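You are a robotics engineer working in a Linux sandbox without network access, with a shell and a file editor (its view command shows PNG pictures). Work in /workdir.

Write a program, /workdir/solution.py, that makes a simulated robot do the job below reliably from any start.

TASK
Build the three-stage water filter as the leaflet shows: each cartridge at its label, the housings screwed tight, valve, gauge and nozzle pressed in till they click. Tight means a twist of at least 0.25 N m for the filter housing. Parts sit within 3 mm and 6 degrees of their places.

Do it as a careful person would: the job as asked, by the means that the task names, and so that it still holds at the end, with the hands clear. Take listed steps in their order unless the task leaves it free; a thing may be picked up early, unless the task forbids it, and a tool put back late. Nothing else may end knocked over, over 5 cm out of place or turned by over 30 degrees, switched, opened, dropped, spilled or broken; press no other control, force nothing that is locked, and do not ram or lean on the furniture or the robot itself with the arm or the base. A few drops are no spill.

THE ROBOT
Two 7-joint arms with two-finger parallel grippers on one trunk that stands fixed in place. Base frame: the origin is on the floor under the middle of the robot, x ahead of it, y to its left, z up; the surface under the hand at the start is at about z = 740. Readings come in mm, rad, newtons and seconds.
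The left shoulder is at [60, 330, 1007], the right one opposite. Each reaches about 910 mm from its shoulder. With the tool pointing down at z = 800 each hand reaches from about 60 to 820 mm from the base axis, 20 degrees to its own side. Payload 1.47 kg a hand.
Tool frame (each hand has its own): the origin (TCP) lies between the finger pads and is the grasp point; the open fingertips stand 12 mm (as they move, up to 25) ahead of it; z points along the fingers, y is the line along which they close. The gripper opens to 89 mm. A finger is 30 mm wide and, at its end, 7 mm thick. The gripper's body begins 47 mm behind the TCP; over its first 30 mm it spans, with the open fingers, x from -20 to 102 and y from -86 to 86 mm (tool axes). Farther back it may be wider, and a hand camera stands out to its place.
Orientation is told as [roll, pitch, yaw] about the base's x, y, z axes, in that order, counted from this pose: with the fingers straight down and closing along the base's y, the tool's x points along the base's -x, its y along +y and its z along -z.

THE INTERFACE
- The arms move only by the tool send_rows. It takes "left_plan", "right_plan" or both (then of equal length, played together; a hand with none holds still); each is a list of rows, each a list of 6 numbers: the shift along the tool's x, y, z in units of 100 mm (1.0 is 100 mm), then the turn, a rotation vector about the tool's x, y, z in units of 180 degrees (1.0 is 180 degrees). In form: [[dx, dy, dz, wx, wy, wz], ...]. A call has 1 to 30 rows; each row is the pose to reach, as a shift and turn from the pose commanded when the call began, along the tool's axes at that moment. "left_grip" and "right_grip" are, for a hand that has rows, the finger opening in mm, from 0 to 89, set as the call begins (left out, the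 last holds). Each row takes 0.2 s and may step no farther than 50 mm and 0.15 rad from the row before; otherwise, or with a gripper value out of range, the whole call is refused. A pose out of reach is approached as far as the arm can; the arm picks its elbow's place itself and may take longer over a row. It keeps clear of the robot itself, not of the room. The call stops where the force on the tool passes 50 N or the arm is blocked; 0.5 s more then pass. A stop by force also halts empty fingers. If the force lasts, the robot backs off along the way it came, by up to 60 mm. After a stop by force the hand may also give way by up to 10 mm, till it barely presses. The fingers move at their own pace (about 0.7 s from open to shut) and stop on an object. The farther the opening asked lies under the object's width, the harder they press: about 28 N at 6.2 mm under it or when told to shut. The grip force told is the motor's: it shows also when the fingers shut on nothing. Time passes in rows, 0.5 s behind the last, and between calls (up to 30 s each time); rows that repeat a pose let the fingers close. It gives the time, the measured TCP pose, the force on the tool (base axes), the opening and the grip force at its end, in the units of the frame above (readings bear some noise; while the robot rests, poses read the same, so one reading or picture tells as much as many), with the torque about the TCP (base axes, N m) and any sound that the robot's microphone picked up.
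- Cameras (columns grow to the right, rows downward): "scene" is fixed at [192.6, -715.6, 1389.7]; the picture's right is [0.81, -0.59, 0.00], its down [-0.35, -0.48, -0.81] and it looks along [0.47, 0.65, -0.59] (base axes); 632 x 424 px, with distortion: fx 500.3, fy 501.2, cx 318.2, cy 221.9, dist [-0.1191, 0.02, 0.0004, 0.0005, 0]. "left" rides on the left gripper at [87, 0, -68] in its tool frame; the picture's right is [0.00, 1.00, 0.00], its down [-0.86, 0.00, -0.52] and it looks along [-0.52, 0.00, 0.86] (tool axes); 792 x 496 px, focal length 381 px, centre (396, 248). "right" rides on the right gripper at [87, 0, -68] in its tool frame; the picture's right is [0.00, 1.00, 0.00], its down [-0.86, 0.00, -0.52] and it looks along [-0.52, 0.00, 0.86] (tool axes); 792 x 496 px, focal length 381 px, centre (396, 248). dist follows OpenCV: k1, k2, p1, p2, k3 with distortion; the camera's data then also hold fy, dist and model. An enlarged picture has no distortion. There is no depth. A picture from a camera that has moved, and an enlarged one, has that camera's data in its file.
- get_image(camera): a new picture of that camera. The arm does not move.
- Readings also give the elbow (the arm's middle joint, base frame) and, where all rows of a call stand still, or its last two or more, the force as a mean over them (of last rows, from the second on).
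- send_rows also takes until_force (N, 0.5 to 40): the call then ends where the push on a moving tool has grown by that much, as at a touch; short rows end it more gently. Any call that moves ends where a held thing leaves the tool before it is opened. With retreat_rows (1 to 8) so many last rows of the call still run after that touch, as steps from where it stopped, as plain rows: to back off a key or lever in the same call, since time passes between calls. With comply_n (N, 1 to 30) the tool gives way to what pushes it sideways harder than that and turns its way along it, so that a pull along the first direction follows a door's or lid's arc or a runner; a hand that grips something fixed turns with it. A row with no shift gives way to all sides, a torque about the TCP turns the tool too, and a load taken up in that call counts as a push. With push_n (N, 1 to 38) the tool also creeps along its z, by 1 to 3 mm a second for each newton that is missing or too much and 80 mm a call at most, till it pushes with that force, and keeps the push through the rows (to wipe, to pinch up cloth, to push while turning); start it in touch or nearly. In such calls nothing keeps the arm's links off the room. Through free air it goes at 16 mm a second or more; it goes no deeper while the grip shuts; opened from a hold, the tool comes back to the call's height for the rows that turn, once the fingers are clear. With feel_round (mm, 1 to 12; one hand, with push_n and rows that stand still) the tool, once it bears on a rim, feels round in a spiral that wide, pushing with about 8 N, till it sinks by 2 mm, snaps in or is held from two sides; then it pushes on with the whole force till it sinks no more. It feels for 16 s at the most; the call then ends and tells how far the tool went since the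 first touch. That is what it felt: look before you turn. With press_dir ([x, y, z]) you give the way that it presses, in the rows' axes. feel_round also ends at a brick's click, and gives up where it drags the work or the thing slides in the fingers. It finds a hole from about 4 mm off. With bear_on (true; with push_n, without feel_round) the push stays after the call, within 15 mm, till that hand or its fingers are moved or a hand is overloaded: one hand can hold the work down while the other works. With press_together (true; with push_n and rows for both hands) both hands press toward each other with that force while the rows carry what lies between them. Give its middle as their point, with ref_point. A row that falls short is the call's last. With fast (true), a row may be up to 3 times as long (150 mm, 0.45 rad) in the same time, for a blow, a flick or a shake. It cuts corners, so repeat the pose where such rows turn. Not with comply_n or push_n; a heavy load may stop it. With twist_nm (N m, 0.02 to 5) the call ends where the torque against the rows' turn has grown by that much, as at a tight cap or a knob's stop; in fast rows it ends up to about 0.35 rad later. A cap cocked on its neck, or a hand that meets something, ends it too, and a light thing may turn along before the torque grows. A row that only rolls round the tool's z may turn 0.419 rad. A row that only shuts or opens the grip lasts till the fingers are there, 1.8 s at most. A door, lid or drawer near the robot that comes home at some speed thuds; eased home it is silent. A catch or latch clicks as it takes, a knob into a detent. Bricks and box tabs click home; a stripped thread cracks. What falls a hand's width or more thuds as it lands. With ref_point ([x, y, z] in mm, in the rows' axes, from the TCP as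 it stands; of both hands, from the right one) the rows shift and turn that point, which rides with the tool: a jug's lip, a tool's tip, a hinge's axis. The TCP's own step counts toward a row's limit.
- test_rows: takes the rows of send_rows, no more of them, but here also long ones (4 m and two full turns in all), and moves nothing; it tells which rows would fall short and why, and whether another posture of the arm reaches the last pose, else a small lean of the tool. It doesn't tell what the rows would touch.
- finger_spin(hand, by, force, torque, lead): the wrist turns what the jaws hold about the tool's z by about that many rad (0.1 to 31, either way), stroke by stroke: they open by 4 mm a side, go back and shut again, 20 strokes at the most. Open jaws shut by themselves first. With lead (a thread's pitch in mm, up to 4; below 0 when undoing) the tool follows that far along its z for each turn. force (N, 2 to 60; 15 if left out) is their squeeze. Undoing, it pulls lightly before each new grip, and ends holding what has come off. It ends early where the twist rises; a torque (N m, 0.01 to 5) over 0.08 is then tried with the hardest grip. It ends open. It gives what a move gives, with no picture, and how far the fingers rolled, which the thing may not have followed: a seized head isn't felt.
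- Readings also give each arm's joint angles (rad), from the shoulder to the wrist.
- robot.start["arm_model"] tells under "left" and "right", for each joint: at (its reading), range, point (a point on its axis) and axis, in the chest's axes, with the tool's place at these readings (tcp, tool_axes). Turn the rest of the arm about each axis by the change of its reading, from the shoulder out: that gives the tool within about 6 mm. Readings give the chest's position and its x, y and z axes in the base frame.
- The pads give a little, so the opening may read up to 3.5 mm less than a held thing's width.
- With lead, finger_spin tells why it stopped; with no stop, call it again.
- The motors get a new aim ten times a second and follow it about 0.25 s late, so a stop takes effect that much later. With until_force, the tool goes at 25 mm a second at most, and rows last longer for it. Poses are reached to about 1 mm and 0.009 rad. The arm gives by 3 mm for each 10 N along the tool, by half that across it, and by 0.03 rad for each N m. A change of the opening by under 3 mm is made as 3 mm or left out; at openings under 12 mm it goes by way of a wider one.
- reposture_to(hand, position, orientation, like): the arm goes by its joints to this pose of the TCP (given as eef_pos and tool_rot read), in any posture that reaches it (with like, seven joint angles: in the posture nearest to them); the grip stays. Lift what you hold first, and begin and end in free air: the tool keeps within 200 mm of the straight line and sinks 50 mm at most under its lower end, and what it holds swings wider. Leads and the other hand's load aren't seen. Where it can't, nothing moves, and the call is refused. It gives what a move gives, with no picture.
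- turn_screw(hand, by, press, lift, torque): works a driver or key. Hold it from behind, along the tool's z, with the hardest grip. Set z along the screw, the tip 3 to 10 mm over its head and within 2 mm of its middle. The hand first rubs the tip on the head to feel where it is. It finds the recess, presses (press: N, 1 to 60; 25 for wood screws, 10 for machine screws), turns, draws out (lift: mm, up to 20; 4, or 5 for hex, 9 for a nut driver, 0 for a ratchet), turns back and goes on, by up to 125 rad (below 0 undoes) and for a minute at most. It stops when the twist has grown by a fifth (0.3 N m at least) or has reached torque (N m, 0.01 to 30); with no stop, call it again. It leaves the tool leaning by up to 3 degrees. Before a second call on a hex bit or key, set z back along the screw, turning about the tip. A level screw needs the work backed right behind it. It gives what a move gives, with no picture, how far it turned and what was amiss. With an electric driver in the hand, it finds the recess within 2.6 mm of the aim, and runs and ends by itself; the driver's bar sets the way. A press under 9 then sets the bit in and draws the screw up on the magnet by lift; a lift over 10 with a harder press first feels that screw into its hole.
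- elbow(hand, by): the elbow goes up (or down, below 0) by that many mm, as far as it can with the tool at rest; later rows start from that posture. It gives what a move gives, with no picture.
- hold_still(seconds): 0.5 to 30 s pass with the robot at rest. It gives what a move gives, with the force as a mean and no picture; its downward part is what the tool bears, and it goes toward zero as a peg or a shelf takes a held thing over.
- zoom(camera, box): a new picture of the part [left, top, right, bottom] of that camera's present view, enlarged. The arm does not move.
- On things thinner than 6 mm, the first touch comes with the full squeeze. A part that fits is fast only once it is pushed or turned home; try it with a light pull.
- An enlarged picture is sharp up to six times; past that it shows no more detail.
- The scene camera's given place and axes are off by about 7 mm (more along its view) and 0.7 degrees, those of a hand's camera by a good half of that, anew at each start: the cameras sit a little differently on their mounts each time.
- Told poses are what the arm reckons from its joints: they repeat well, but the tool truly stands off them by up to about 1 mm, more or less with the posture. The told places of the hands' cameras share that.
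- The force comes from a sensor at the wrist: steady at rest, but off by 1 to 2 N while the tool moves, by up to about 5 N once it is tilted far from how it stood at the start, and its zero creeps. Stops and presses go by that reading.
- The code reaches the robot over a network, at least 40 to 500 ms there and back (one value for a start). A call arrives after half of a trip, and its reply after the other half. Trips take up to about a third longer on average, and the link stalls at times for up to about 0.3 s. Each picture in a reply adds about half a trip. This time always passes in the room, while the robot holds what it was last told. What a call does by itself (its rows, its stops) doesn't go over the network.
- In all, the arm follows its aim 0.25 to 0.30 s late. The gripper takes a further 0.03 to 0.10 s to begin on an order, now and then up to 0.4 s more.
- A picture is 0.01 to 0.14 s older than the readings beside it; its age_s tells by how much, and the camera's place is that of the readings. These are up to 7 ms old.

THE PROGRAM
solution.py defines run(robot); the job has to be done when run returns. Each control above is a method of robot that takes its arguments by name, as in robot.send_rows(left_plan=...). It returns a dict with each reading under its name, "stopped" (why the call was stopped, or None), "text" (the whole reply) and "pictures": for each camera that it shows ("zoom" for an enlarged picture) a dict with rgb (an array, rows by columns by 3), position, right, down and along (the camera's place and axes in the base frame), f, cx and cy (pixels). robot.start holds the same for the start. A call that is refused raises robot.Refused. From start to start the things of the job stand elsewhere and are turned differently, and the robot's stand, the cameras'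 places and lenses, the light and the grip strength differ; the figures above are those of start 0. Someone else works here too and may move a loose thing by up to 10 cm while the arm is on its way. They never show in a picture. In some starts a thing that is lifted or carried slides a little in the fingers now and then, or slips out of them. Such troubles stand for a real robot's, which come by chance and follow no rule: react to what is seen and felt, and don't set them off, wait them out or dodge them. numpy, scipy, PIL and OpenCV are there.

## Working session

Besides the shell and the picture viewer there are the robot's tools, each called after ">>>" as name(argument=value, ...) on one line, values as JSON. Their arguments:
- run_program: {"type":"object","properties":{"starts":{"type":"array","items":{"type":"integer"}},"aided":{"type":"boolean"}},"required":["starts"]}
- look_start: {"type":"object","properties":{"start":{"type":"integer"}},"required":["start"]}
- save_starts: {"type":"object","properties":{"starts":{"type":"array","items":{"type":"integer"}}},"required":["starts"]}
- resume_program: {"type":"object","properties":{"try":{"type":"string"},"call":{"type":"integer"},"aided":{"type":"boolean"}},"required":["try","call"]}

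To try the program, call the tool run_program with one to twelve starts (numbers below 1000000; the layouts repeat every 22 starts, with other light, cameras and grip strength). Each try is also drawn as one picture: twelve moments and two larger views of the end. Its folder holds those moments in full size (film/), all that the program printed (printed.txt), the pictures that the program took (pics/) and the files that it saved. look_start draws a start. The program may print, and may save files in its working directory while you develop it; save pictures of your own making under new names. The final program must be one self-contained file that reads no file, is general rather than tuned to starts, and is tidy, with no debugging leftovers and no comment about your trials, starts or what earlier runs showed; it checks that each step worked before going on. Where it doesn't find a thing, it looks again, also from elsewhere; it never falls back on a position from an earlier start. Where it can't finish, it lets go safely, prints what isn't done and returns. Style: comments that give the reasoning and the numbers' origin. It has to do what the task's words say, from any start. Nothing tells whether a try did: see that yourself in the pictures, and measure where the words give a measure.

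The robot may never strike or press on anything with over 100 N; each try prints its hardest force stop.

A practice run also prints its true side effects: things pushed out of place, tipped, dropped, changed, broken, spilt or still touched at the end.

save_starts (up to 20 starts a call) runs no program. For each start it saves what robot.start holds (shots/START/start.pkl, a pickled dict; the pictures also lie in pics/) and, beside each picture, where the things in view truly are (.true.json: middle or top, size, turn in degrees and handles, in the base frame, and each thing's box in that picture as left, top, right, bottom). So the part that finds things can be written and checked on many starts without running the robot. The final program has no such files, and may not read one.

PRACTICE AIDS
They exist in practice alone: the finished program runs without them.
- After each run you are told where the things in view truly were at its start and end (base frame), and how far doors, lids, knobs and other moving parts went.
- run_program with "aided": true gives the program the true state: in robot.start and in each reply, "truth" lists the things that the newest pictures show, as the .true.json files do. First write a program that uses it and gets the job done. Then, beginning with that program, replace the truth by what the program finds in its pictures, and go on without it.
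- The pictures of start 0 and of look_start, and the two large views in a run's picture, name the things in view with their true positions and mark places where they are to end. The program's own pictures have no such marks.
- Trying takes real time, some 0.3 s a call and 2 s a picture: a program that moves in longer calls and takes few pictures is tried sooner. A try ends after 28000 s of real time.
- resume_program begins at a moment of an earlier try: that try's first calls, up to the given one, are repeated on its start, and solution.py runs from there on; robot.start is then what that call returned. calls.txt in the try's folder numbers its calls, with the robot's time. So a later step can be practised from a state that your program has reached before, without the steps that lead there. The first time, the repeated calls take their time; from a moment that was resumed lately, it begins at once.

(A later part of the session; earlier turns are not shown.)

```bash
cd /workdir && sed -n 1,400p src/p7_job.py
```

```text
# ---------------------------------------------------------------------------
# Keeping track of the things, and getting about among them.
# ---------------------------------------------------------------------------

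# What there is to find. Those things come first that hide or hold others.
STOCK = [LEAFLET, HOLDER, FITTING_BLOCK, TUBE_BLOCK, *[RING] * 3, *CARTRIDGES.values(),
         *[HOUSING] * 3, VALVE, GAUGE, NOZZLE, *[TUBE] * 3]
IN_REACH = (150, -1050), (1150, 1050)
OVER_LEAFLET = 1020.0  # the leaflet is the tallest thing; its top stands at 1004
SURE, DOUBTFUL = 0.2, 0.12  # things have a merit of 0.25 to 0.7 where they are, and near 0 elsewhere


def viewpoint(eye, yaw, lean):
    """The tool pose that puts its camera at `eye`. At a lean of 31 degrees that looks straight down."""
    attitude = turn(z=rad(yaw)) @ pose(TOOL_DOWN) @ turn(y=rad(lean))
    return shift(*eye) @ attitude @ shift(*-CAMERA[:3, 3])


def backed(stance):
    return stance.tool @ shift(z=-stance.back)


class Bench:
    """The table with what is known to be on it, and the two arms."""

    def __init__(self, robot):
        self.arms = [Arm(robot, "left"), Arm(robot, "right")]
        self.things = []
        self.room = Room(self.arms, self.things, OVER_LEAFLET)
        self.manifold = self.table = None

    def all_of(self, kind):
        return [thing for thing in self.things if thing.kind is kind]

    # --- getting about ---

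    def go(self, arm, tool, joints=None):
        """Takes an arm to a pose: straight if that is near, else up, across and down."""
        (joints,), _ = arm.chain.solve(tool, joints)
        if not self.room.straight(arm, tool, joints):
            self.rise(arm)
            for stop in self.room.route(arm, self.room.clear_above(arm, tool, joints)[1]):
                arm.swing(stop)
        arm.line(tool)

    def rise(self, arm):
        arm.line(self.room.clear_above(arm, arm.aim, arm.joints)[0])

    def park(self, *arms):
        for arm in arms:
            if apart(arm.pose, parking(arm)) > 20:
                self.go(arm, parking(arm))

    def use(self, arm):
        """Only one arm at a time is over the table."""
        self.park(*(other for other in self.arms if other is not arm))

    def hover(self, stance, height=HOVER):
        arm = stance.arm
        self.use(arm)
        arm.grip(stance.opening)
        self.go(arm, raised(backed(stance), height), stance.joints)

    def withdraw(self, stance):
        """Lets go of what the hand holds, and leaves it by the planned way."""
        arm = stance.arm
        arm.load = None
        arm.grip(stance.opening)
        if stance.back:
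            arm.line(arm.aim @ shift(z=-stance.back), 8)
        arm.line(raised(arm.aim, HOVER), 10)

    # --- looking ---

    def pictures_from(self, arm, tools):
        """Pictures from those of some poses that an arm can take safely."""
        views = []
        for tool in tools:
            joints, good = arm.chain.solve(tool)
            if good[0] and (self.room.clearance(arm, tool, joints)[:, 0] > (AMPLE - 5, -5)).all():
                self.use(arm)
                self.go(arm, tool)
                if not arm.load and arm.opening < WIDEST - 5:
                    arm.grip(WIDEST)
                views.append(arm.picture())
        return views

    def overview(self, aside=0.0):
        """Eight pictures from 460 mm above the table, which show each place in reach at least twice."""
        return [view for arm in self.arms for view in self.pictures_from(arm, [
            viewpoint((x - abs(aside), arm.side * y + aside, 1200), 180, 31)
            for x, y in ((480, 560), (780, 520), (780, 170), (480, 170))])]

    def look_round(self, arm, spot, distance, count):
        """Pictures of a spot, from sides that differ as much as the arm allows."""
        tools = [viewpoint(spot, yaw, lean) @ CAMERA @ shift(z=-distance) @ inverse(CAMERA)
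                 for lean in (45, 0, 60, 20) for yaw in range(180, 540, 30)]
        joints, good = arm.chain.solve(tools)
        good &= (self.room.clearance(arm, tools, joints).T > (AMPLE - 5, -5)).all(1)
        tools, chosen = [tool for tool, fine in zip(tools, good) if fine], []
        while tools and len(chosen) < count:
            chosen.append(max(tools, key=lambda tool: min((apart(tool @ CAMERA, other @ CAMERA) for other in chosen), default=0)))
        return self.pictures_from(arm, sorted(chosen, key=lambda tool: wrap(yaw_of(tool))))

    def working_arm(self):
        return max(self.arms, key=lambda arm: apart(arm.pose, parking(arm)))

    def nearest_arm(self, spot):
        return min(self.arms, key=lambda arm: np.linalg.norm(arm.chain.shoulder - spot))

    def survey(self):
        """Finds the manifold, calibrates both cameras on it, and then finds all the rest."""
        for arm in self.arms:
            arm.line(raised(arm.aim, max(0, OVER_LEAFLET + 90 - arm.pose[2, 3])))
        views = []
        for aside in (0, 70, -70):
            views = views[-8:] + self.overview(aside)
            plan = Plan(views, [], *IN_REACH)
            self.table = plan.table()
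            found = [plan.search(kind, self.table) for kind in (MANIFOLD, LEAFLET)]
            if min(worth for worth, _ in found) > SURE:
                break
        else:
            raise Trouble("the manifold and the leaflet are not to be seen")
        self.manifold, leaflet = (thing for _, thing in found)
        self.manifold.fitted = True
        self.things += [self.manifold, leaflet]
        self.room.cruise = CRUISE
        middle = apply(self.manifold.pose, (0, 0, DECK))
        close = [view for arm in self.arms[::-1] for view in self.look_round(arm, middle + (0, 50 * arm.side, 0), 270, 4)]
        calibrate(self.arms, self.manifold, views + close)
        self.things.remove(leaflet)
        self.take_stock(views, *IN_REACH)
        for aside in (70, -70):
            if self.missing():
                self.take_stock(self.overview(aside), *IN_REACH)
        return close

    def missing(self):
        return list((collections.Counter(STOCK) - collections.Counter(thing.kind for thing in self.things)).elements())

    def take_stock(self, views, low, high, fallen=False):
        """Forgets the things that new pictures show to be gone, and looks for all that are missing."""
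        for thing in list(self.things):
            if not thing.fitted and all(thing is not arm.load for arm in self.arms) and self.gone(thing, views):
                self.things.remove(thing)
        for kind in self.missing():
            worth, thing = Plan(views, self.things, low, high).search(kind, self.table, fallen)
            if worth > SURE:
                self.things.append(thing)

    def gone(self, thing, views, doubt=3.0):
        """Whether pictures show that a thing is not where it was. If it is there, its pose is refined."""
        others = [other for other in self.things if other is not thing]
        some = thing.skin[::len(thing.kind.skin) // 30]
        views = best_views(thing, [view for view in views if view.sees(some, others).mean() > 0.4], others) if views else []
        if not views:
            return False
        found = Thing(thing.kind, thing.pose)
        fit(found, views, others, (doubt, doubt, 0, 0, 0, doubt / max(thing.kind.radius, 40)))
        if merit(found, views, others) < DOUBTFUL:
            return True
        thing.pose = found.pose
        return False

    def search_near(self, spot):
        """Looks for what is missing: round a spot first, and then all over the table."""
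        spot = np.array([*spot[:2], TABLE])
        self.take_stock(self.look_round(self.nearest_arm(spot), spot, 360, 4), spot[:2] - 260, spot[:2] + 260, True)
        if self.missing():
            self.take_stock(self.overview(), *IN_REACH, True)


# ---------------------------------------------------------------------------
# Handling single things.
# ---------------------------------------------------------------------------



class Hands(Bench):
    """Picking things up and setting them down."""

    def grips(self, thing):
        if thing.kind is not RING:
            return rod_grips(thing)
        holder, peg, side = self.holder_of(thing), self.peg_under(thing), self.raised_side(thing)
        frame = turn(z=yaw_of(holder.pose) + math.pi / 2) if holder else np.eye(4)
        sides = [(bool(holder) * 0.5 * abs(spin[1, 0]), (frame @ spin)[:3, 0]) for spin in ROUND[::2]]
        return ring_grips(thing, sides if side is None else [(0, side)], TABLE if peg is None else peg[2])

    def holder_of(self, ring):
        return next((holder for holder in self.all_of(HOLDER) if holder.distance(ring.middle) < 8), None)

    def peg_under(self, ring):
        """The top of the holder's post or the manifold's boss that a ring lies on, if any."""
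        pegs = [apply(holder.pose, (x, 0, PEG_TOP)) for holder in self.all_of(HOLDER) for x in POSTS]
        pegs += [apply(self.manifold.pose, (x, 0, BOSS_TOP)) for x in BOSSES]
        return next((peg for peg in pegs if np.linalg.norm(peg - ring.middle) < 22), None)

    def raised_side(self, ring):
        """The side at which a ring stands up, if it does. Round a peg it can lie flat only within
        2.1 mm of the middle, and its offset is seen better than its tilt."""
        peg = self.peg_under(ring)
        if peg is not None and np.linalg.norm((peg - ring.middle)[:2]) > 3:
            return unit((peg - ring.middle) * (1, 1, 0))
        return unit(-ring.pose[:3, 2] * (1, 1, 0)) if tilt_of(ring.pose) > rad(8) else None

    def come_to(self, thing, plan):
        """Hovers over a thing, ready to grip it. It may have been moved since it was last seen."""
        for _ in range(3):
            move = plan()
            if not move:
                raise Trouble(f"there is no way to move the {thing.kind.name}")
            self.hover(move.pick)
            view, before = move.pick.arm.picture(), thing.pose
            for other in [other for other in self.things if not other.fitted and apart(other.pose, before) < 200]:
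                if self.gone(other, [view]):
                    raise Trouble(f"the {other.kind.name} is not where it was", other)
            change = thing.pose @ inverse(before)
            if np.linalg.norm(apply(change, move.pick.tool[:3, 3]) - move.pick.tool[:3, 3]) < 3:
                return move._replace(pick=move.pick._replace(tool=change @ move.pick.tool))
        raise Trouble(f"the {thing.kind.name} does not keep still")

    def reach_in(self, stance):
        """Goes from the hover to the grip, stopping at any touch."""
        arm = stance.arm
        arm.line(raised(backed(stance), arm.aim[2, 3] - backed(stance)[2, 3]))
        for tool in (backed(stance), stance.tool) if stance.back else (stance.tool,):
            if arm.touch(tool, 5, 2.5) and apart(arm.pose, tool) > 2.5:
                raise Trouble("the fingers met something on their way")
        arm.settle(stance.tool)

    @staticmethod
    def close_on(arm, thing, held, least, most):
        """Shuts the fingers, which have to stop between two openings."""
        arm.grip(0)
        if not least < arm.opening < most:
            raise Trouble(f"the fingers did not close on the {thing.kind.name}")
        arm.load, arm.held = thing, held

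    def take(self, thing, plan):
        """Picks a thing up as `plan` says, and returns the arm."""
        move = self.come_to(thing, plan)
        arm = move.pick.arm
        if thing.kind is RING:
            for push in (0, 2, 4):
                if self.holder_of(thing) and self.raised_side(thing) is None:
                    self.cock(thing, move.pick, push)
                    move = self.come_to(thing, plan)
                    arm = move.pick.arm
            self.reach_in(move.pick)
            # The ring is 4 mm high, so the fingertips have to be right down; yet they must not drag.
            if arm.touch(raised(arm.aim, -7), 2, 0.6):
                arm.follow([raised(arm.aim, 0.5)])
            self.close_on(arm, thing, inverse(arm.pose) @ thing.pose, 4.2, 16)
        else:
            # The pads' give hides up to 3.5 mm, and a part may roll to a narrower side.
            self.reach_in(move.pick)
            self.close_on(arm, thing, move.grip.held, max(5, move.grip.width - 10), move.grip.width + 6)
        if arm.touch(raised(arm.aim, 30), 14, 3):
            raise Trouble(f"the {thing.kind.name} is stuck")
        return arm

    def cock(self, ring, stance, push):
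        """A ring lies too close round its peg for a finger to get inside. So one finger pushes its
        wall inward and upward, till that side rides on top of the peg."""
        arm, peg = stance.arm, self.peg_under(ring)
        side = unit((stance.tool[:3, :3] @ (0, 1, 0)) * (1, 1, 0))
        side *= np.sign(side @ (stance.tool[:3, 3] - ring.middle))

        def finger(reach, height):
            return ring_tool(peg + (height - PEG_TOP) * UP, side, pose(stance.tool[:3, :3]), reach, 66)

        arm.grip(66)
        self.reach_in(stance._replace(tool=finger(33, 12), back=0))
        arm.line(finger(27, 12.5), 3)
        arm.line(finger(20.5 - push, 21.8), 1.9)
        arm.line(raised(arm.aim, HOVER), 12)
        view = arm.picture()
        self.gone(self.holder_of(ring), [view], 4)
        ring.pose = shift(*self.peg_under(ring) - 4 * side - 1.5 * UP) @ turn(*rad(4) * np.cross(side, UP))
        fit(ring, [view], self.things, (4, 4, 1, 0.04, 0.04, 0))

    def measure_load(self, arm, view):
        """Finds how a part really sits in the fingers. They keep it in their middle plane, but in
        that plane it may have slid or swung. A ring may tip about the line along which it is held."""
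        thing, axis = arm.load, arm.load.pose[:3, 2]
        if thing.kind is RING:
            frame = arm.pose @ shift(z=fingertip(arm.opening))
            doubts = (1.5, 1, 1, 0.08, 0.04, 0), (4, 1.5, 3, 0.3, 0.15, 0)
        else:
            sideways = unit(np.cross(arm.pose[:3, 1], axis))
            pads = apply(arm.pose, (0, 0, fingertip(arm.opening) - PAD))
            frame = pose(np.column_stack([sideways, np.cross(axis, sideways), axis]),
                         thing.pose[:3, 3] + axis * (axis @ (pads - thing.pose[:3, 3])))
            spin = thing.kind.one_sided
            doubts = (0.8, 0.4, 1.2, 0.008, 0.03, 0.2 * spin), (3, 0.4, 8, 0.01, 0.2, 0.4 * spin)
        others = [other for other in self.things if other is not thing]
        firm, slid = (Thing(thing.kind, thing.pose) for _ in doubts)
        for guess, doubt in zip((firm, slid), doubts):
            fit(guess, [view], others, doubt, frame)
        better = (edge_share(slid, [view], others) or 0) > (edge_share(firm, [view], others) or 0) + 0.06
        thing.pose = (slid if better else firm).pose
        arm.held = inverse(arm.pose) @ thing.pose

    @staticmethod
    def present_grip(arm):
        """The grip by which the load is aimed. A ring counts as lying flat at the height of the
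        fingertips, as it falls flat when it is let go."""
        if arm.load.kind is not RING:
            return Grip(0, arm.pose, arm.held, arm.opening + 1)
        tips = apply(arm.pose, [(x, 0, fingertip(arm.opening)) for x in (-PAD, PAD)])[:, 2].min()
        return Grip(0, arm.pose, inverse(arm.pose) @ shift(*arm.load.middle[:2], tips), 6)

    def put(self, arm, goals, rise=HOVER):
        """The stance in which an arm's load gets to one of some poses."""
        stance = self.room.put(arm, arm.load, self.present_grip(arm), goals, rise)
        if not stance:
            raise Trouble(f"the {arm.load.kind.name} is held so that it can't be set down")
        return stance

    def table_poses(self, thing):
        """Groups of poses in which a thing could rest on the free table, with room all round for a
        hand. Its present attitude comes first, and the places that both arms reach best."""
        spots = np.array([(x, y, TABLE + 10.0) for x in range(340, 700, 20) for y in range(-400, 401, 20)
                          if cv2.pointPolygonTest(self.table, (x, y), True) > 60])
        room = np.min([other.distance(spots) for other in self.things if other is not thing], 0)
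        costs, chosen = 3 * ramp(room, 130, 50) + np.hypot(spots[:, 0] - 460, spots[:, 1] / 1.5) / 150, []
        for i in np.argsort(costs):
            if room[i] > 55 and all(np.linalg.norm(spots[i] - spot) > 110 for spot in chosen):
                chosen.append(spots[i])
        rests = [rest for rest, _ in thing.kind.rests if rest[2, 2] > -0.5 and apply(rest, thing.kind.fine)[:, 2].min() < 1]
        if thing.kind is RING:
            rests = [shift(z=3)]
        elif abs(thing.pose[2, 2]) < 0.25:
            rests.insert(0, shift(*-thing.middle[:2], -apply(thing.pose, thing.kind.fine)[:, 2].min()) @ thing.pose)
        for rest, spot in itertools.product(rests, chosen[:3]):
            yield [shift(*spot[:2], TABLE) @ spin @ rest for spin in ROUND[::2]]

    def set_down(self, arm, goals):
        """Sets the load down gently on the table, and sees where it has come to rest."""
        thing, stance = arm.load, self.put(arm, goals)
        self.go(arm, raised(stance.tool, 40), stance.joints)
        arm.touch(raised(stance.tool, -8), 3)
        arm.follow([raised(arm.aim, 0.5)])
        thing.pose = arm.pose @ self.present_grip(arm).held
        self.withdraw(stance)
        thing.pose = raised(thing.pose, TABLE - apply(thing.pose, thing.kind.fine)[:, 2].min())
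        if self.gone(thing, [arm.picture()], 6):
            raise Trouble(f"the {thing.kind.name} has rolled away", thing)

    def from_above(self, thing, tips, width, turning=0.0):
        """The easiest stance of a hand along a standing part's axis, with the fingertips `tips` mm over
        that part's foot, from which the wrist can turn it by some angle. A spout has to lie along the pads."""
        grips = [grip_at(0, thing.pose @ shift(z=tips + PAD) @ spin @ pose(TOOL_DOWN), width, thing.pose)
                 for spin in ROUND[::12 if thing.kind is NOZZLE else 1]]
        stances = [self.room.stance(strain + 0.2 * (apart(arm.pose, parking(arm)) < 20), arm, grips[i].tool, joints, thing, grips[i])
                   for arm in self.arms for strain, i, joints in self.room.reachable(arm, [grip.tool for grip in grips], 45)
                   if arm.chain.can_roll(joints, turning)]
        if not any(stances):
            raise Trouble(f"no hand gets at the {thing.kind.name} from above")
        return min(filter(None, stances), key=lambda stance: stance.cost)

    def set_fingers_on(self, thing, opening):
        """Sets the fingertips lightly on top of a standing part. Returns the arm and how high the part's foot is."""
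        top = thing.kind.top
        stance = self.from_above(thing, top + 6, opening)._replace(opening=opening, back=0)
        arm = stance.arm
        self.hover(stance, 10)
        arm.touch(raised(stance.tool, -20), 3)
        return arm, arm.pose[2, 3] - fingertip(opening) - top


# ---------------------------------------------------------------------------
# The job.
# ---------------------------------------------------------------------------

CHEAP = 3.2      # a move that costs more strains the arm or passes close by things
TIGHT = 0.45     # N m: the 0.25 asked for, and room for the thread's friction and the sensor's error
HARDEST = 47.0   # N: push fits take up to 45, and the robot stops at 50
SEALED = 5.0     # mm over its home: here a fitting has passed its seal, stands firm and meets its catch
# For each fitting: the fingertips' height and its width where it is held from above.
TOP_GRIPS = {VALVE: (55, 12), GAUGE: (32, 38), NOZZLE: (49, 8)}
ATTEMPTS = 8


class Place:
    """Where a part belongs. Over the manifold's foot, its lower end meets what guides it at the
    height `entry`, is let go at `rest`, and ends at `home`."""

    def __init__(self, kind, frame, entry, rest, home):
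        self.kind, self.frame, self.entry, self.rest, self.home = kind, frame, entry, rest, home
        self.thing, self.done = None, False
        self.goals = [(0, raised(frame, rest) @ spin) for spin in ROUND]
        self.rise = max(entry - rest + 28, HOVER)


def upright(where):
```

```bash
cd /workdir && sed -n 400,710p src/p7_job.py; cat dev/shim.py dev/t10.py dev/build.py dev/lg.sh
```

```text
def upright(where):
    """The attitude nearest to a pose's in which its z axis points up."""
    axis = np.cross(where[:3, 2], UP)
    return turn(*unit(axis) * tilt_of(where)) @ pose(where[:3, :3])


class Job(Hands):
    def __init__(self, robot):
        super().__init__(robot)
        self.places = []
        self.lost = []  # where things were last seen

    def lay_out(self, views):
        """The places in the leaflet's order. Each cartridge has the colour of its label."""
        def at(x, y=0.0, facing=0.0):
            return self.manifold.pose @ shift(x, y) @ turn(z=rad(facing))

        def share(label, colour):
            points = apply(self.manifold.pose, label.skin(3))
            return sum(view.sample(view.colours[colour], view.project(points)[0])[view.sees(points, self.things)].sum(dtype=float)
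                       for view in views)

        colours = max(itertools.permutations(CARTRIDGES), key=lambda order: np.prod([1 + share(*pair) for pair in zip(LABELS, order)]))
        tube_top = DECK + 88
        self.places = [
            *(Place(RING, at(x), BOSS_TOP, BOSS_TOP + 3, DECK) for x in BOSSES),
            *(Place(TUBE, at(x), BOSS_TOP, DECK, DECK) for x in BOSSES),
            *(Place(CARTRIDGES[colour], at(x), tube_top, BOSS_TOP, BOSS_TOP) for x, colour in zip(BOSSES, colours)),
            *(Place(HOUSING, at(x), tube_top, BOSS_TOP - 3, DECK + RING_HEIGHT) for x in BOSSES),
            *(Place(kind, at(*port, facing), PORT_TOP, PORT_TOP - STEM + SEALED, PORT_TOP - STEM)
              for kind, port, facing in ((VALVE, VALVE_PORT, -90), (GAUGE, GAUGE_PORT, 0), (NOZZLE, NOZZLE_PORT, 0)))]

    # --- getting a part into a hand ---

    def direct(self, thing, place, room=None, limit=9.0):
        """The move straight to a place. A ring that leans steeply has to be laid flat first."""
        if thing.kind is RING and tilt_of(thing.pose) > rad(22):
            return None
        return (room or self.room).move(thing, self.grips(thing), place.goals, place.rise, limit)

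    def detour(self, thing, place, room, limit):
        """A stopover on the table from which a part goes to its place easily: the plan for the way
        there, and the poses that will do."""
        room = Room(self.arms, [other for other in room.things if other is not thing])
        for poses in itertools.islice(self.table_poses(thing), 6):
            alike = abs(poses[0][2, 2]) > 0.5 and not thing.kind.one_sided
            onward = [self.direct(Thing(thing.kind, where), place, room, CHEAP) for where in poses[:1 if alike else None]]
            goals = [(move.cost / 2, where) for move, where in zip(itertools.cycle(onward), poses) if move]
            for grips in (self.grips, loose_grips)[:1 if thing.kind is RING else 2] if goals else ():
                def plan(grips=grips, goals=goals):
                    return self.room.move(thing, grips(thing), goals, HOVER, limit)

                if plan():
                    return plan, goals
        return None

    def bring_near(self, thing, place, room):
        """Takes a part to a stopover if that makes its way easier. Says whether it has a way then."""
        direct = self.direct(thing, place, room)
        if direct and direct.cost < CHEAP:
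            return True
        detour = self.detour(thing, place, room, direct.cost if direct else 9.0)
        if detour:
            plan, goals = detour
            self.set_down(self.take(thing, plan), goals)
        return bool(direct or detour)

    def prepare(self):
        """The housings will bar the way to fittings that lie behind the manifold, so those are
        fetched beforehand. One that is hemmed in may be free once another has gone."""
        places = [place for place in self.places if place.kind in TOP_GRIPS]
        built = [Thing(HOUSING, raised(place.frame, place.home)) for place in self.places if place.kind is HOUSING]
        staying = (MANIFOLD, LEAFLET, HOLDER, TUBE_BLOCK, FITTING_BLOCK, VALVE, GAUGE, NOZZLE)
        for _ in range(2):
            for place in list(places):
                room = Room(self.arms, built + [thing for thing in self.things if thing.kind in staying])
                if all(self.bring_near(thing, place, room) for thing in self.all_of(place.kind)):
                    places.remove(place)

    def fetch(self, place):
        """Takes a part for a place, and returns the arm. One that lies on the manifold is in the way."""
        loose = [thing for thing in self.all_of(place.kind) if not thing.fitted]
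        if not loose:
            raise Trouble(f"no {place.kind.name} is to be seen")
        loose = [thing for thing in loose if self.manifold.distance(thing.skin).min() < 3] or loose
        thing = min(loose, key=lambda thing: getattr(self.direct(thing, place), "cost", 99)) if len(loose) > 1 else loose[0]
        self.bring_near(thing, place, self.room)
        return self.take(thing, lambda: self.direct(thing, place))

    # --- fitting it ---

    def mouth(self, place, view):
        """Where a part's lower end has to enter, as seen in the same picture as the part: so the
        errors of the arm and the camera cancel. A core tube may lean in its bore."""
        manifold = Thing(MANIFOLD, self.manifold.pose)
        fit(manifold, [view], [thing for thing in self.things if thing is not self.manifold], (0.8, 0.8, 0.5, 0, 0, 0))
        foot = manifold.pose @ inverse(self.manifold.pose) @ place.frame
        if place.kind in CARTRIDGES.values():
            tube = min(self.all_of(TUBE), key=lambda tube: apart(tube.pose, foot))
            tube.pose = raised(foot, DECK)
            fit(tube, [view], self.things, (0.3, 0.3, 0.3, 0.015, 0.015, 0), raised(foot, BOSS_TOP - 7))
            return apply(tube.pose, (0, 0, place.entry - DECK)), foot[:3, 3]
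        return apply(foot, (0, 0, place.entry)), foot[:3, 3]

    def insert(self, arm, place):
        """Aims the load at its place, lowers it by feel, and lets it go."""
        thing, goals = arm.load, place.goals
        for gap in (28, 8, 8):
            stance = self.put(arm, goals, place.rise)
            over = raised(stance.tool, place.entry - place.rest + gap + 8 * (thing.kind is RING))
            self.go(arm, over, stance.joints)
            view = arm.picture()
            self.measure_load(arm, view)
            if thing.kind is RING and tilt_of(thing.pose) > rad(25):
                raise Trouble("the seal ring hangs askew")
            mouth, foot = self.mouth(place, view)
            held = self.present_grip(arm).held
            now = arm.pose @ held
            attitude = upright(now)
            goals = [(3 * twisted(spin, np.eye(4)), shift(*foot + place.rest * UP) @ attitude @ spin) for spin in ROUND]
            if gap < 28 and tilt_of(now) < rad(3) and np.linalg.norm((now[:3, 3] - mouth)[:2]) < 4:
                break

        def tool(point):
            return shift(*point) @ attitude @ inverse(held)

        arm.settle(tool(mouth + (12 if thing.kind is RING else 4) * UP))
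        if thing.kind is RING:
            # The inner finger comes to rest on the boss, and from there the ring falls round it.
            arm.touch(tool(mouth - 3 * UP), 2, 0.8)
        elif thing.kind in TOP_GRIPS:
            self.lower(arm, mouth[2] - 3.5, [tool(foot + place.rest * UP)])
            self.push_past_seal(arm, foot + place.rest * UP)
        else:
            self.lower(arm, foot[2] + place.rest, [tool(mouth - 6 * UP), tool(foot + (place.rest - 4) * UP)])
        arm.follow([raised(arm.aim, 0.5)])
        self.withdraw(stance)
        if thing.kind not in TOP_GRIPS:
            self.see_in_place(thing, place, arm.picture(), place.home if thing.kind is RING else place.rest)
        place.thing, thing.fitted = thing, True

    @staticmethod
    def lower(arm, height, way):
        """Lowers the load till it rests. Where a rim holds it up, the hand feels round for the hole:
        gently, or the part would swing in the fingers."""
        for tool in way:
            if arm.touch(tool, 3.5):
                break
        for _ in range(3):
            if arm.load.pose[2, 3] < height + 1.8:
                return
            arm.follow([arm.aim] * 2, push_n=5, feel_round=4, press_dir=(-arm.aim[2, :3]).tolist())
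            if arm.load.pose[2, 3] > height:
                arm.follow([raised(arm.aim, 1)])
                arm.touch(raised(arm.aim, height - 4 - arm.load.pose[2, 3]), 3.5)
        if arm.load.pose[2, 3] > height + 3:
            raise Trouble(f"the {arm.load.kind.name} does not go into its place")

    def push_past_seal(self, arm, foot):
        """Sets a fitting upright in the mouth of its port, and pushes it in so far that it stands alone."""
        self.measure_load(arm, arm.picture())
        now = arm.load.pose
        if tilt_of(now) > rad(2):
            arm.line(shift(*foot[:2], now[2, 3] + 0.5) @ upright(now) @ inverse(arm.held), 1)
        # The fingers begin to slide along it at about 22 N.
        arm.press(24, now[2, 3] - foot[2] - 1.2)

    def see_in_place(self, thing, place, view, height):
        """Makes sure that a round part stands at its place."""
        others = [other for other in self.things if other is not thing]
        seat = raised(place.frame, height)
        seated = Thing(thing.kind, seat)
        fit(seated, [view], others, (0.8, 0.8, 1, 0.02, 0.02, 0), seat)
        worth = merit(seated, [view], others)
        if thing.kind is RING:
            cocked = [Thing(RING, seat @ way @ shift(3, 0, 7.5) @ turn(y=rad(16))) for way in ROUND[::3]]
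            for guess in cocked:
                fit(guess, [view], others, (3, 3, 1, 0.06, 0.06, 0))
            guess = max(cocked, key=lambda guess: merit(guess, [view], others))
            if merit(guess, [view], others) > worth + 0.03 and tilt_of(guess.pose) > rad(8):
                thing.pose = guess.pose
                raise Trouble("the seal ring lies cocked on its boss")
        if worth < DOUBTFUL:
            raise Trouble(f"the {thing.kind.name} is not at its place", thing)
        thing.pose = seat

    def tighten(self, place):
        """Screws a housing down on its ring, and feels that it is down. The thread's pitch is 3 mm."""
        thing = place.thing
        stance = self.from_above(thing, 76, 54)
        arm = stance.arm
        self.hover(stance, 40)
        self.reach_in(stance)
        tight = any("torque" in arm.call("finger_spin", None, hand=arm.name, by=22, force=20, torque=TIGHT, lead=3)
                    for _ in range(2))
        self.withdraw(stance)
        arm, foot = self.set_fingers_on(thing, 0)
        arm.line(raised(arm.aim, 20))
        thing.pose = raised(place.frame, foot - TABLE)
        if not tight or abs(foot - TABLE - place.home) > 2.5:
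            raise Trouble("the housing does not come down tight")

    def inspect(self, place):
        """Finds how deep a fitting stands in its port, how it leans and which way it faces."""
        thing = place.thing
        others = [other for other in self.things if other is not thing]
        views = self.look_round(self.working_arm(), apply(place.frame, (0, 0, 75)), 230, 3)
        seat = raised(place.frame, place.rest)
        guesses = [Thing(thing.kind, raised(seat, height) @ spin) for height in (-4, 3)
                   for spin in (ROUND[::2] if thing.kind.one_sided else ROUND[:1])]
        for doubt, keep in (((0.4, 0.4, 2.5, 0.03, 0.03, 0.15), 4), ((0.3, 0.3, 1, 0.02, 0.02, 0.07), 1)):
            for guess in guesses:
                fit(guess, views, others, doubt, seat, rough=keep > 1)
            guesses = sorted(guesses, key=lambda guess: -merit(guess, views, others))[:keep]
        if merit(guesses[0], views, others) < DOUBTFUL:
            raise Trouble(f"the {thing.kind.name} is not in its port", thing)
        thing.pose = guesses[0].pose
        if thing.kind is GAUGE:
            thing.pose = thing.pose @ turn(z=dial_turn(thing, views))

    def seat(self, place):
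        """Turns a fitting the way the leaflet shows, and presses it home. That takes more than the
        grip can pass on, so the fingertips bear on the shoulder of valve or nozzle, or on the gauge's rim."""
        thing = place.thing
        for attempt in range(5):
            self.inspect(place)
            error = wrap(yaw_of(place.frame) - yaw_of(thing.pose))
            height = thing.pose[2, 3] - TABLE
            home = height < place.home + SEALED / 2
            if home and abs(error) < rad(2.5 + attempt / 2):
                return
            error = np.clip(error, -2.4, 2.4)  # the wrist's range always has room for this much
            tips, width = TOP_GRIPS[thing.kind]
            stance = self.from_above(thing, tips, width, error)
            arm = stance.arm
            self.hover(stance, 45)
            self.reach_in(stance)
            self.close_on(arm, thing, inverse(stance.tool) @ thing.pose, width - 4, width + 4)
            arm.settle(shift(*place.frame[:2, 3], TABLE + height) @ turn(z=yaw_of(thing.pose) + error) @ inverse(arm.held))
            if not home and thing.kind is not GAUGE:
                arm.press(HARDEST, 20)
            self.withdraw(stance)
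            if not home and thing.kind is GAUGE:
                arm, _ = self.set_fingers_on(thing, 26)
                arm.press(HARDEST - 3, 20)
                arm.line(raised(arm.aim, 20))
        raise Trouble(f"the {thing.kind.name} does not go home")

    def fill(self, place):
        if not place.thing:
            arm = next((arm for arm in self.arms if arm.load), None) or self.fetch(place)
            self.insert(arm, place)
        if place.kind is HOUSING:
            self.tighten(place)
        elif place.kind in TOP_GRIPS:
            self.seat(place)
        place.done = True

    # --- when something goes wrong ---

    def free_hand(self, arm):
        """Leaves an arm empty and above the things."""
        if arm.load and not arm.load.fitted:
            self.rise(arm)
            self.set_down(arm, [(i, where) for i, poses in enumerate(self.table_poses(arm.load)) for where in poses])
        arm.load = None
        if apart(arm.pose, parking(arm)) > 20:
            arm.grip(arm.opening + 14)
            self.rise(arm)

    def recover(self):
        """Frees the hands, and looks where the trouble was."""
        spot = self.lost.pop() if self.lost else self.working_arm().pose[:3, 3]
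        for arm in self.arms:
            self.free_hand(arm)
        self.search_near(spot)

    def persist(self, step, *arguments):
        """Does a step. After trouble it recovers and tries anew."""
        for attempt in range(ATTEMPTS):
            try:
                if attempt:
                    self.recover()
                return step(*arguments)
            except Trouble as trouble:
                print(f"Trying again, as {trouble}.")
                if trouble.lost:
                    self.things.remove(trouble.lost)
                    self.lost.append(trouble.lost.middle)
                    for place in self.places:
                        if place.thing is trouble.lost:
                            place.thing, place.done = None, False
        raise Trouble(f"{ATTEMPTS} attempts have failed")

    def build(self):
        self.lay_out(self.survey())
        for place in self.places:
            if place is self.places[3]:
                self.persist(self.prepare)
            self.persist(self.fill, place)


def run(robot):
    job = Job(robot)
    try:
        job.build()
    except Trouble as trouble:
        print(f"Giving up, as {trouble}. Not fitted:", ", ".join(place.kind.name for place in job.places if not place.done))
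    job.park(*job.arms)


# ======================= development shim =======================
import pickle, time, sys, traceback
np.set_printoptions(precision=1, suppress=True, linewidth=200)
KINDS = {k.name: k for k in [MANIFOLD, *STOCK]}
class Dev:
    calls = 0; pics = []; job = None; truth = {}; pending = None; t = 0; depth = 0
def log(*a): print('  ' * Dev.depth + ' '.join(str(x) for x in a))
def snap():
    return [(t.kind.name, t.pose.copy(), t.fitted) for t in Dev.job.things]
def flush():
    if Dev.pending is not None:
        Dev.pending['after'] = snap(); Dev.pending = None
def err(thing):
    T = Dev.truth.get(thing.kind.name) or []
    if not T: return ''
    c = min(T, key=lambda x: np.linalg.norm(np.array(x['centre']) - thing.middle))
    return f"err {thing.middle - np.array(c['centre'])} tilt {math.degrees(tilt_of(thing.pose)):.0f}/{c['tilt']} yaw {math.degrees(yaw_of(thing.pose)):.0f}/{c['yaw']}"
class Proxy:
    def __init__(s, r):
        s._r = r; s.Refused = r.Refused; s.start = dict(r.start)
    def __getattr__(s, name):
        def f(**kw):
            flush()
            try: rep = getattr(s._r, name)(**kw)
            except s._r.Refused as e:
                Dev.calls += 1; log('#', Dev.calls, name, 'REFUSED', str(e)[:200]); raise
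            Dev.calls += 1; Dev.t = rep.get('time', Dev.t)
            h = kw.get('hand') or kw.get('camera') or ('left' if 'left_plan' in kw else 'right')
            if name == 'get_image':
                Dev.truth = {}
                for t in rep.get('truth') or []: Dev.truth.setdefault(t['name'], []).append(t)
                a = [a for a in Dev.job.arms if a.name == h][0]; p = dict(rep['pictures'][h]); p['rgb'] = cv2.imencode('.png', p['rgb'])[1]
                Dev.pending = dict(call=Dev.calls, pic=p, arm=h, pose=a.pose.copy(), opening=a.opening, mounting=a.mounting.copy(), before=snap(), truth=rep.get('truth'), where=sys._getframe(2).f_code.co_name, load=a.load and Dev.job.things.index(a.load))
                Dev.pics.append(Dev.pending); log('#', Dev.calls, 'picture', len(Dev.pics) - 1, h, Dev.pending['where'])
            else:
                opt = {k: (round(v, 2) if isinstance(v, float) else v) for k, v in kw.items() if k not in ('left_plan', 'right_plan', 'hand', 'position', 'orientation', 'like', 'press_dir')}
                extra = [l for l in rep['text'].split('\n') if l and not l.startswith(('stops so', 'left_', 'right_', 'chest', 'time', 'left joints', 'right joints', 'stopped'))]
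                log('#', Dev.calls, f'{Dev.t:.0f}s', h[0].upper(), name[:4], len(kw.get(h + '_plan', '')) or '', opt or '', np.array(rep[h + '_eef_pos']), 'F', np.array(rep[h + '_wrist_force']), 'Tz', rep[h + '_ft_torque'][2], 'w', rep[h + '_grip_width'], (rep['stopped'] or '')[:230], extra or '')
            return rep
        return f
def traced(cls, name, say):
    old = cls.__dict__[name]; static = isinstance(old, staticmethod); old = old.__func__ if static else old
    def new(*a, **k):
        log('>', name, *[x.kind.name for x in a if isinstance(x, (Thing, Place))]); Dev.depth += 1
        try: r = old(*a, **k)
        finally: Dev.depth -= 1
        if say: log('<', name, say(r, *a))
        return r
    setattr(cls, name, staticmethod(new) if static else new)
def lean_of(T): return round(math.degrees(math.acos(min(1, -T[2, 2]))))
def mv(m): return m and f'{m.pick.arm.name} lean {lean_of(m.pick.tool)}/{lean_of(m.put.tool)} cost {m.cost:.1f} w {m.grip.width:.0f} o {m.pick.opening:.0f} back {m.pick.back}/{m.put.back}'
traced(Hands, 'come_to', lambda r, s, t, p: f'{mv(r)} {err(t)}')
traced(Hands, 'cock', lambda r, s, t, *a: f'off {t.middle - s.peg_under(t) if s.peg_under(t) is not None else None} {err(t)}')
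traced(Hands, 'measure_load', lambda r, s, a, v: f'{a.load.pose[:3,3]} share {edge_share(a.load,[v],s.things) or 0:.2f} {err(a.load)}')
traced(Job, 'mouth', lambda r, s, p, v: f'{r[0] - p.frame[:3,3]}')
traced(Job, 'see_in_place', lambda r, s, t, p, v, h: f'merit {merit(t,[v],s.things):.2f} {err(t)}')
traced(Bench, 'take_stock', lambda r, s, *a: f'missing {[k.name for k in s.missing()]}')
traced(Hands, 'set_fingers_on', lambda r, *a: f'{r[1] - TABLE:.1f}')
traced(Job, 'inspect', lambda r, s, p: f'foot {p.thing.pose[2,3]:.1f} {err(p.thing)}')
traced(Arm, 'press', None)
for c, n in ((Job, 'insert'), (Job, 'lower'), (Job, 'tighten'), (Job, 'seat'), (Job, 'recover'), (Hands, 'set_down'), (Hands, 'take'), (Job, 'prepare')): traced(c, n, None)
_gone = Bench.gone
def gone(s, thing, views, *a):
    before = thing.middle; r = _gone(s, thing, views, *a); d = np.linalg.norm(thing.middle - before)
    if r or d > 1.5: log('gone?', thing.kind.name, r, f'moved {d:.1f}', err(thing))
    return r
Bench.gone = gone
def save_state(j, tag):
    st = dict(things=snap(), table=j.table, mount=[a.mounting for a in j.arms], model=j.arms[0].robot.start['arm_model'], call=Dev.calls,
              places=[(p.kind.name, p.frame, p.entry, p.rest, p.home, j.things.index(p.thing) if p.thing in j.things else None, p.done) for p in j.places])
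    pickle.dump(st, open(f'state{Dev.calls}.pkl', 'wb')); print(f'== {tag} call {Dev.calls} t {Dev.t:.0f} cpu {time.process_time():.0f}')
_persist = Job.persist
def persist(s, step, *a):
    if a and isinstance(a[0], Place) and a[0].done: return
    if s.places: save_state(s, ''.join(f' {s.places.index(p)} {p.kind.name}' for p in a if isinstance(p, Place)))
    if a and isinstance(a[0], Place) and s.places.index(a[0]) >= UNTIL: raise KeyboardInterrupt
    return _persist(s, step, *a)
Job.persist = persist
_init = Job.__init__
def init(s, robot):
    _init(s, robot); Dev.job = s
    if RESUME:
        st = pickle.load(open(RESUME, 'rb')); Dev.calls = st['call']
        for k, p, f in st['things']: t = Thing(KINDS[k], p); t.fitted = f; s.things.append(t)
        s.manifold, s.table, s.room.cruise = s.things[0], st['table'], CRUISE
        for a, m in zip(s.arms, st['mount']): a.mounting = m
        for k, fr, e, r, h, i, d in st['places']:
            p = Place(KINDS[k], fr, e, r, h); p.thing, p.done = None if i is None else s.things[i], d; s.places.append(p)
        s.survey = lambda: None; s.lay_out = lambda v: None
        if s.places[3].done: s.prepare = lambda: None
Job.__init__ = init
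_run = run
def run(robot):
    r = Proxy(robot)
    if RESUME: r.start['arm_model'] = pickle.load(open(RESUME, 'rb'))['model']
    out = sys.stdout; f = open('log.txt', 'w')
    class Tee:
        def write(s, x):
            f.write(x); f.flush()
            if x.startswith(('Trying', 'Giving', 'Not ', 'Traceback', 'END')): out.write(f'[{Dev.calls}] ' + x + '\n')
        def flush(s): pass
    sys.stdout = Tee()
    try: _run(r)
    except KeyboardInterrupt: pass
    except Exception: print(traceback.format_exc())
    finally:
        print(f'END calls {Dev.calls} t {Dev.t:.0f} cpu {time.process_time():.0f} pics {len(Dev.pics)}'); sys.stdout = out; flush(); pickle.dump(Dev.pics, open('pics.pkl', 'wb'))
exec(open('/workdir/dev/t6.py').read().split("if __name__")[0])
class Dry(Job):
    def __init__(s,n):
        super().__init__(R(n)); K,s.table,m=pickle.load(open(f'/workdir/data/w{n}.pkl','rb'))
        s.things+=[Thing(KINDS[k],p) for k,p in K]; s.manifold=s.things[0]; s.manifold.fitted=True; s.room.cruise=CRUISE; s.out=f'{n}:'
    def take(s,t,plan):
        m=s.m=plan()
        if not m: raise Trouble('nomove')
        k=t.kind; s.out+=f' {k.name[0]}{k.name.split()[-1][0]}{m.pick.arm.name[0].upper()}{lean(m.pick.tool)}/{lean(m.put.tool)}({m.cost:.1f})'
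        if k in (VALVE,GAUGE,NOZZLE): s.out+=f'w{m.grip.width:.0f}'
        t.pose=m.put.tool@m.grip.held; return m.pick.arm
    def set_down(s,arm,goals): s.out+='>'
    def insert(s,arm,place): place.thing=s.m.thing; place.thing.fitted=True
    def finish(s,place):
        t=place.thing
        if t.kind is HOUSING: s.from_above(t,76,54)
        if t.kind.one_sided: s.from_above(t,*{VALVE: (56, 12, ROUND), NOZZLE: (50, 8, ROUND[::12])}[t.kind],wrap(yaw_of(place.frame)-yaw_of(t.pose)))
        if t.kind in(HOUSING,VALVE,GAUGE,NOZZLE): s.from_above(t,t.kind.fine[:,2].max()+6,0)
        t.pose=raised(place.frame,place.home)
if __name__=='__main__':
  for n in map(int,sys.argv[1:]):
    t0=time.time(); j=Dry(n); j.lay_out([])
    for p in j.places:
        if p is j.places[3]: j.out+=' ['; j.prepare(); j.out+=' ]'
        try: j.fill(p)
        except Trouble as e:
            j.out+=f' !!{p.kind.name}:{e}'; t=[t for t in j.all_of(p.kind) if not t.fitted][0]; t.pose=raised(p.frame,p.home); t.fitted=True
    print(j.out,f'{time.time()-t0:.0f}s',flush=True)
import sys,glob
a=dict(x.split('=') for x in sys.argv[1:] if '=' in x)
s=''.join(open(p).read() for p in sorted(glob.glob('/workdir/src/p*.py')))
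if 'final' not in sys.argv:
    res=a.get('resume')
    if res and ':' in res:
        r,c=res.split(':'); res=glob.glob(f'/workdir/runs/{r}*/state{c}.pkl')[0]
    s+=f"\nRESUME={res!r}\nUNTIL={a.get('until',99)}\n"+open('/workdir/dev/shim.py').read()
    if 'exp' in a: s+=open(f"/workdir/dev/{a['exp']}.py").read()+"\nJob.build=experiment\n"
compile(s,'solution.py','exec'); open('/workdir/solution.py','w').write(s); print(len(s.split('\n')),'lines')
#!/bin/bash
# lg.sh run from to : compact log between call numbers
awk -v a=$2 -v b=$3 '{ if (match($0,/# [0-9]+ /)) n=substr($0,RSTART+2,RLENGTH-3)+0; if (n>=a && n<=b) print }' /workdir/runs/$1*/log.txt | sed -E "s/stopped in row [0-9]+ \((left|right) hand\): the force on the tool changed.*/TOUCH/; s/; the commanded pose.*//; s/'until_force'/u/; s/'(left|right)_grip'/g/; s/ +/ /g; s/ Tz -?0\.0[0-4]? / /" | grep -v -E "${4:-repo|pictures_from}" | cut -c1-260
```

```bash
cd /workdir && ls runs | tail -8 && dev/lg.sh 038 0 2000 'repo|send [0-9]+ \[[^h]*$|mouth|> meas|picture|> (insp|come|set_f)' | head -150
```

```text
031_start21
032_start0
033_start0
034_start0
035_start0
036_start0
037_start0
038_start0
== call 500 t 0 cpu 1
== 12 inlet valve call 500 t 0 cpu 1
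> take inlet valve
 # 504 1316s L send 1 {g: 39.78} [ 250.8 480.4 1129.9] F [-0.1 0. -0.1] w 39.2 
 < come_to left lean 50/40 cost 0.3 w 26 o 40 back 0/0 err [0.3 0.1 0.4] tilt 90/90 yaw -128/-128.0
 # 509 1329s L send 28 {u: 5} [430. 8.4 769.6] F [ 1.3 -2.9 -0.7] Tz 0.23 w 39.2 
 # 510 1330s L send 1 {g: 0.0} [429.9 8.5 769.6] F [ 1.3 -2.8 -0.6] Tz 0.23 w 26.2 
 # 511 1333s L send 10 {u: 14} [430. 8.2 798.7] F [ 1.1 -2.8 -1.2] Tz 0.23 w 26.2 
> insert inlet valve
 < measure_load [608.5 134.4 814.6] share 0.51 err [-0.1 0. 0.6] tilt 3/2 yaw -69/32.0
 < measure_load [613. 138.8 795.9] share 0.51 err [-0.8 -0.6 -0.1] tilt 0/1 yaw -70/32.0
 > lower
 # 521 1349s L send 8 {u: 3.5} [631.1 153.2 831.9] F [-1.3 -0.2 1.3] Tz 0.15 w 26.2 TOUCH
 # 522 1351s L send 4 {u: 3.5} [631.1 153.2 831.9] F [-1.4 -0.2 1.2] Tz 0.15 w 26.2 TOUCH
 # 523 1362s L send 2 {'push_n': 5, 'feel_round': 4} [630.4 152.2 827.2] F [-1.4 -0.1 3. ] Tz 0.15 w 26.2 stopped in row 2 (left hand): it sank and bears again, or is held from two sides
 < measure_load [611.4 136.9 782.7] share 0.53 err [ 0.4 -0.1 0.6] tilt 1/2 yaw -53/34.0
 > press
 # 526 1365s L send 1 {g: 41.2} [629.5 151.7 827.5] F [-1.4 0.1 0.9] Tz 0.14 w 41.3 
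> seat inlet valve
 # 529 1372s L send 1 {g: 89.0} [611.9 105.8 943.6] F [-0.3 -0.2 -0.1] w 88.9 
 < inspect foot 780.0 err [ 0.2 0.3 -0.1] tilt 3/3 yaw -50/39.0
 # 537 1386s L send 1 {g: 26.0} [644.8 137.7 944.3] F [ 0. -0.3 0.1] w 25.5 
 # 539 1392s L send 18 {u: 5} [610.3 134. 859.9] F [-0.1 -0.3 0.2] w 25.5 
 # 540 1393s L send 1 {g: 0.0} [610.3 134. 860. ] F [-0.1 -0.5 0.1] w 11.5 
 > press
 # 552 1410s L send 1 [612. 138.3 851.2] F [-2.6 -0.9 29.2] Tz 0.07 w 11.5 ['heard: snap']
 # 554 1412s L send 1 {g: 26.0} [611.9 138.3 851.2] F [ 0. -0.2 -0.1] w 25.5 
 # 557 1418s L send 1 {g: 89.0} [612.2 105.7 943.8] F [-0.1 0. -0.1] w 88.9 
 < inspect foot 772.8 err [ 0.7 -0.2 0.8] tilt 0/0 yaw -178/-90.0
== 13 pressure gauge call 564 t 1428 cpu 6
> take pressure gauge
 # 567 1437s R send 1 {g: 51.92} [ 249.9 -480.5 1129.8] F [0.4 0.7 0.3] w 52.1 
 gone? pressure gauge False moved 2.5 err [-0.3 0.4 0. ] tilt 0/0 yaw 0/-117.0
 gone? outlet nozzle False moved 1.9 err [-1.5 -0.4 0.4] tilt 90/90 yaw -99/-96.0
 < come_to right lean 40/40 cost 1.4 w 38 o 52 back 0/0 err [-0.3 0.4 0. ] tilt 0/0 yaw 0/-117.0
 # 573 1451s R send 28 {u: 5} [ 878. -149.7 789.4] F [ 0.4 0.8 -0.1] Tz -0.08 w 52.1 
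 # 574 1452s R send 1 {g: 0.0} [ 877.8 -149.7 789. ] F [ 0.5 1. -0.1] Tz -0.11 w 38.1 
 # 575 1455s R send 10 {u: 14} [ 878.1 -148.8 819. ] F [ 0.3 1. -0.7] Tz -0.11 w 38.1 
> insert pressure gauge
 < measure_load [671.9 139.1 813.7] share 0.71 err [-0.8 -0.1 -0.3] tilt 1/0 yaw -15/-132.0
 < measure_load [672.1 138.2 793.5] share 0.72 err [-0.9 0.2 -0.5] tilt 0/1 yaw -15/-132.0
 > lower
 # 583 1467s R send 8 {u: 3.5} [665.7 139.6 833. ] F [ 0.1 0.9 -0.3] Tz -0.12 w 38.1 TOUCH
 # 584 1469s R send 2 {u: 3.5} [665.7 139.6 833. ] F [ 0.5 0.8 -0.2] Tz -0.11 w 38.1 TOUCH
 < measure_load [671.3 138.4 784.1] share 0.77 err [-0.7 0.4 0.1] tilt 0/1 yaw -15/-132.0
 > press
 # 590 1475s R send 1 {g: 53.1} [665.8 139.4 829.4] F [0.4 0.8 0.1] Tz -0.1 w 53.5 
> seat pressure gauge
 # 594 1485s R send 1 {g: 89.0} [589.7 186. 907.8] F [0.5 0.6 0. ] Tz -0.15 w 88.5 
 < inspect foot 773.6 err [ 0.5 -0.1 0.6] tilt 1/0 yaw -129/-129.0
 # 602 1497s L send 1 {g: 52.0} [ 250.2 479.4 1129.4] F [-0.1 -0.2 -0.1] w 52.1 
 # 606 1509s L send 18 {u: 5} [672.5 137.9 829.4] F [ 0. -0.4 0.1] w 52.1 
 # 607 1511s L send 1 {g: 0.0} [672.6 138.1 829.8] F [-0.2 -0.6 0.3] w 38.1 
 # 609 1514s L send 1 {g: 52.0} [672.3 138.1 829.9] F [-0.2 -0.3 0.1] w 51.4 
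 # 612 1520s L send 1 {g: 89.0} [672.3 105.4 944. ] F [-0.2 -0.3 0. ] w 88.9 
 < inspect foot 774.1 err [0.4 0.9 1.1] tilt 1/0 yaw -90/-91.0
== 14 outlet nozzle call 619 t 1530 cpu 10
> take outlet nozzle
 # 622 1538s R send 1 {g: 33.0} [ 249.9 -479.9 1129.7] F [ 0.5 0.5 -0.2] w 33.6 
 < come_to right lean 40/50 cost 0.4 w 19 o 33 back 0/45 err [-0.3 -0.9 0.4] tilt 90/90 yaw -99/-96.0
 # 628 1552s R send 28 {u: 5} [ 888.1 -245.3 770.5] F [0.1 0.4 0. ] Tz -0.06 w 33.6 
 # 629 1554s R send 1 {g: 0.0} [ 888.1 -245.2 770.6] F [ 0.5 0.9 -0.1] Tz -0.11 w 18.5 
 # 630 1556s R send 10 {u: 14} [ 888.2 -245.8 800.8] F [ 0.6 0.6 -0.9] Tz -0.08 w 18.5 
> insert outlet nozzle
 < measure_load [ 639.8 -196.2 815.1] share 0.41 err [0.1 0.5 0.4] tilt 0/1 yaw -162/-165.0
 < measure_load [ 641.2 -198.6 794.5] share 0.44 err [ 0.4 0.6 -0.2] tilt 0/1 yaw -163/-165.0
 > lower
 # 640 1571s R send 8 {u: 3.5} [ 651.5 -217.7 824.5] F [0.5 0.7 0.9] Tz 0.1 w 18.5 TOUCH
 # 641 1573s R send 5 {u: 3.5} [ 651.6 -217.7 824.5] F [0.6 0.8 0.8] Tz 0.11 w 18.5 TOUCH
 # 642 1584s R send 2 {'push_n': 5, 'feel_round': 4} [ 649.7 -216.3 819.7] F [0.7 0.6 1.4] Tz 0.08 w 18.5 stopped in row 2 (right hand): it sank and bears again, or is held from two sides
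 < measure_load [ 639.8 -195.9 780.9] share 0.27 err [ 0.9 -0. -1.6] tilt 1/3 yaw -164/-166.0
 > press
 # 645 1587s R send 1 {g: 33.5} [ 649.7 -216.3 819.6] F [0.5 0.7 0.2] Tz 0.11 w 33.2 
> seat outlet nozzle
 # 650 1598s R send 1 {g: 89.0} [ 571.8 -198.1 929.2] F [ 0.5 0.6 -0.3] Tz -0.08 w 88.9 
 < inspect foot 784.1 err [1. 0.8 1.9] tilt 6/7 yaw -167/-166.0
 # 657 1609s R send 1 {g: 22.0} [ 640.1 -165. 943.8] F [ 0.4 0.3 -0.1] w 21.7 
 # 660 1617s R send 18 {u: 5} [ 635.7 -191. 857.3] F [0.4 0.1 0.1] w 21.7 
 # 661 1618s R send 1 {g: 0.0} [ 635.8 -191. 857.6] F [ 0.3 -0.1 0.3] w 8.0 
 > press
 # 674 1635s R send 1 [ 639.7 -198.2 844.9] F [-4.6 -0.8 29. ] Tz 0.05 w 8.0 ['heard: snap']
 # 676 1637s R send 1 {g: 22.0} [ 640.1 -198. 844.9] F [0.6 0.2 0. ] w 22.0 
 # 680 1646s R send 1 {g: 89.0} [ 571.6 -197.5 929.3] F [ 0.7 0.6 -0.5] Tz -0.08 w 88.9 
 < inspect foot 772.4 err [-0.1 1.2 -0.6] tilt 3/2 yaw -97/-91.0
 # 687 1658s R send 1 {g: 22.0} [ 640.2 -165.7 943.6] F [ 0.7 0.5 -0.2] w 21.7 
 # 689 1664s R send 18 {u: 5} [ 642.5 -200.1 845.9] F [0.6 0.3 0. ] w 21.7 
 # 690 1666s R send 1 {g: 0.0} [ 641.6 -199.6 845.9] F [-1.7 1.4 0.6] Tz 0.08 w 8.0 
 # 692 1668s R send 1 {g: 22.0} [ 640.6 -197.7 846.3] F [0.6 0.1 0.2] w 22.0 
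 # 696 1678s R send 1 {g: 89.0} [ 572.1 -198. 929. ] F [ 0.5 0.6 -0.2] Tz -0.08 w 88.5 
 < inspect foot 772.0 err [ 0.4 0.8 -0.7] tilt 0/1 yaw -90/-91.0
END calls 704 t 1691 cpu 18 pics 33
```

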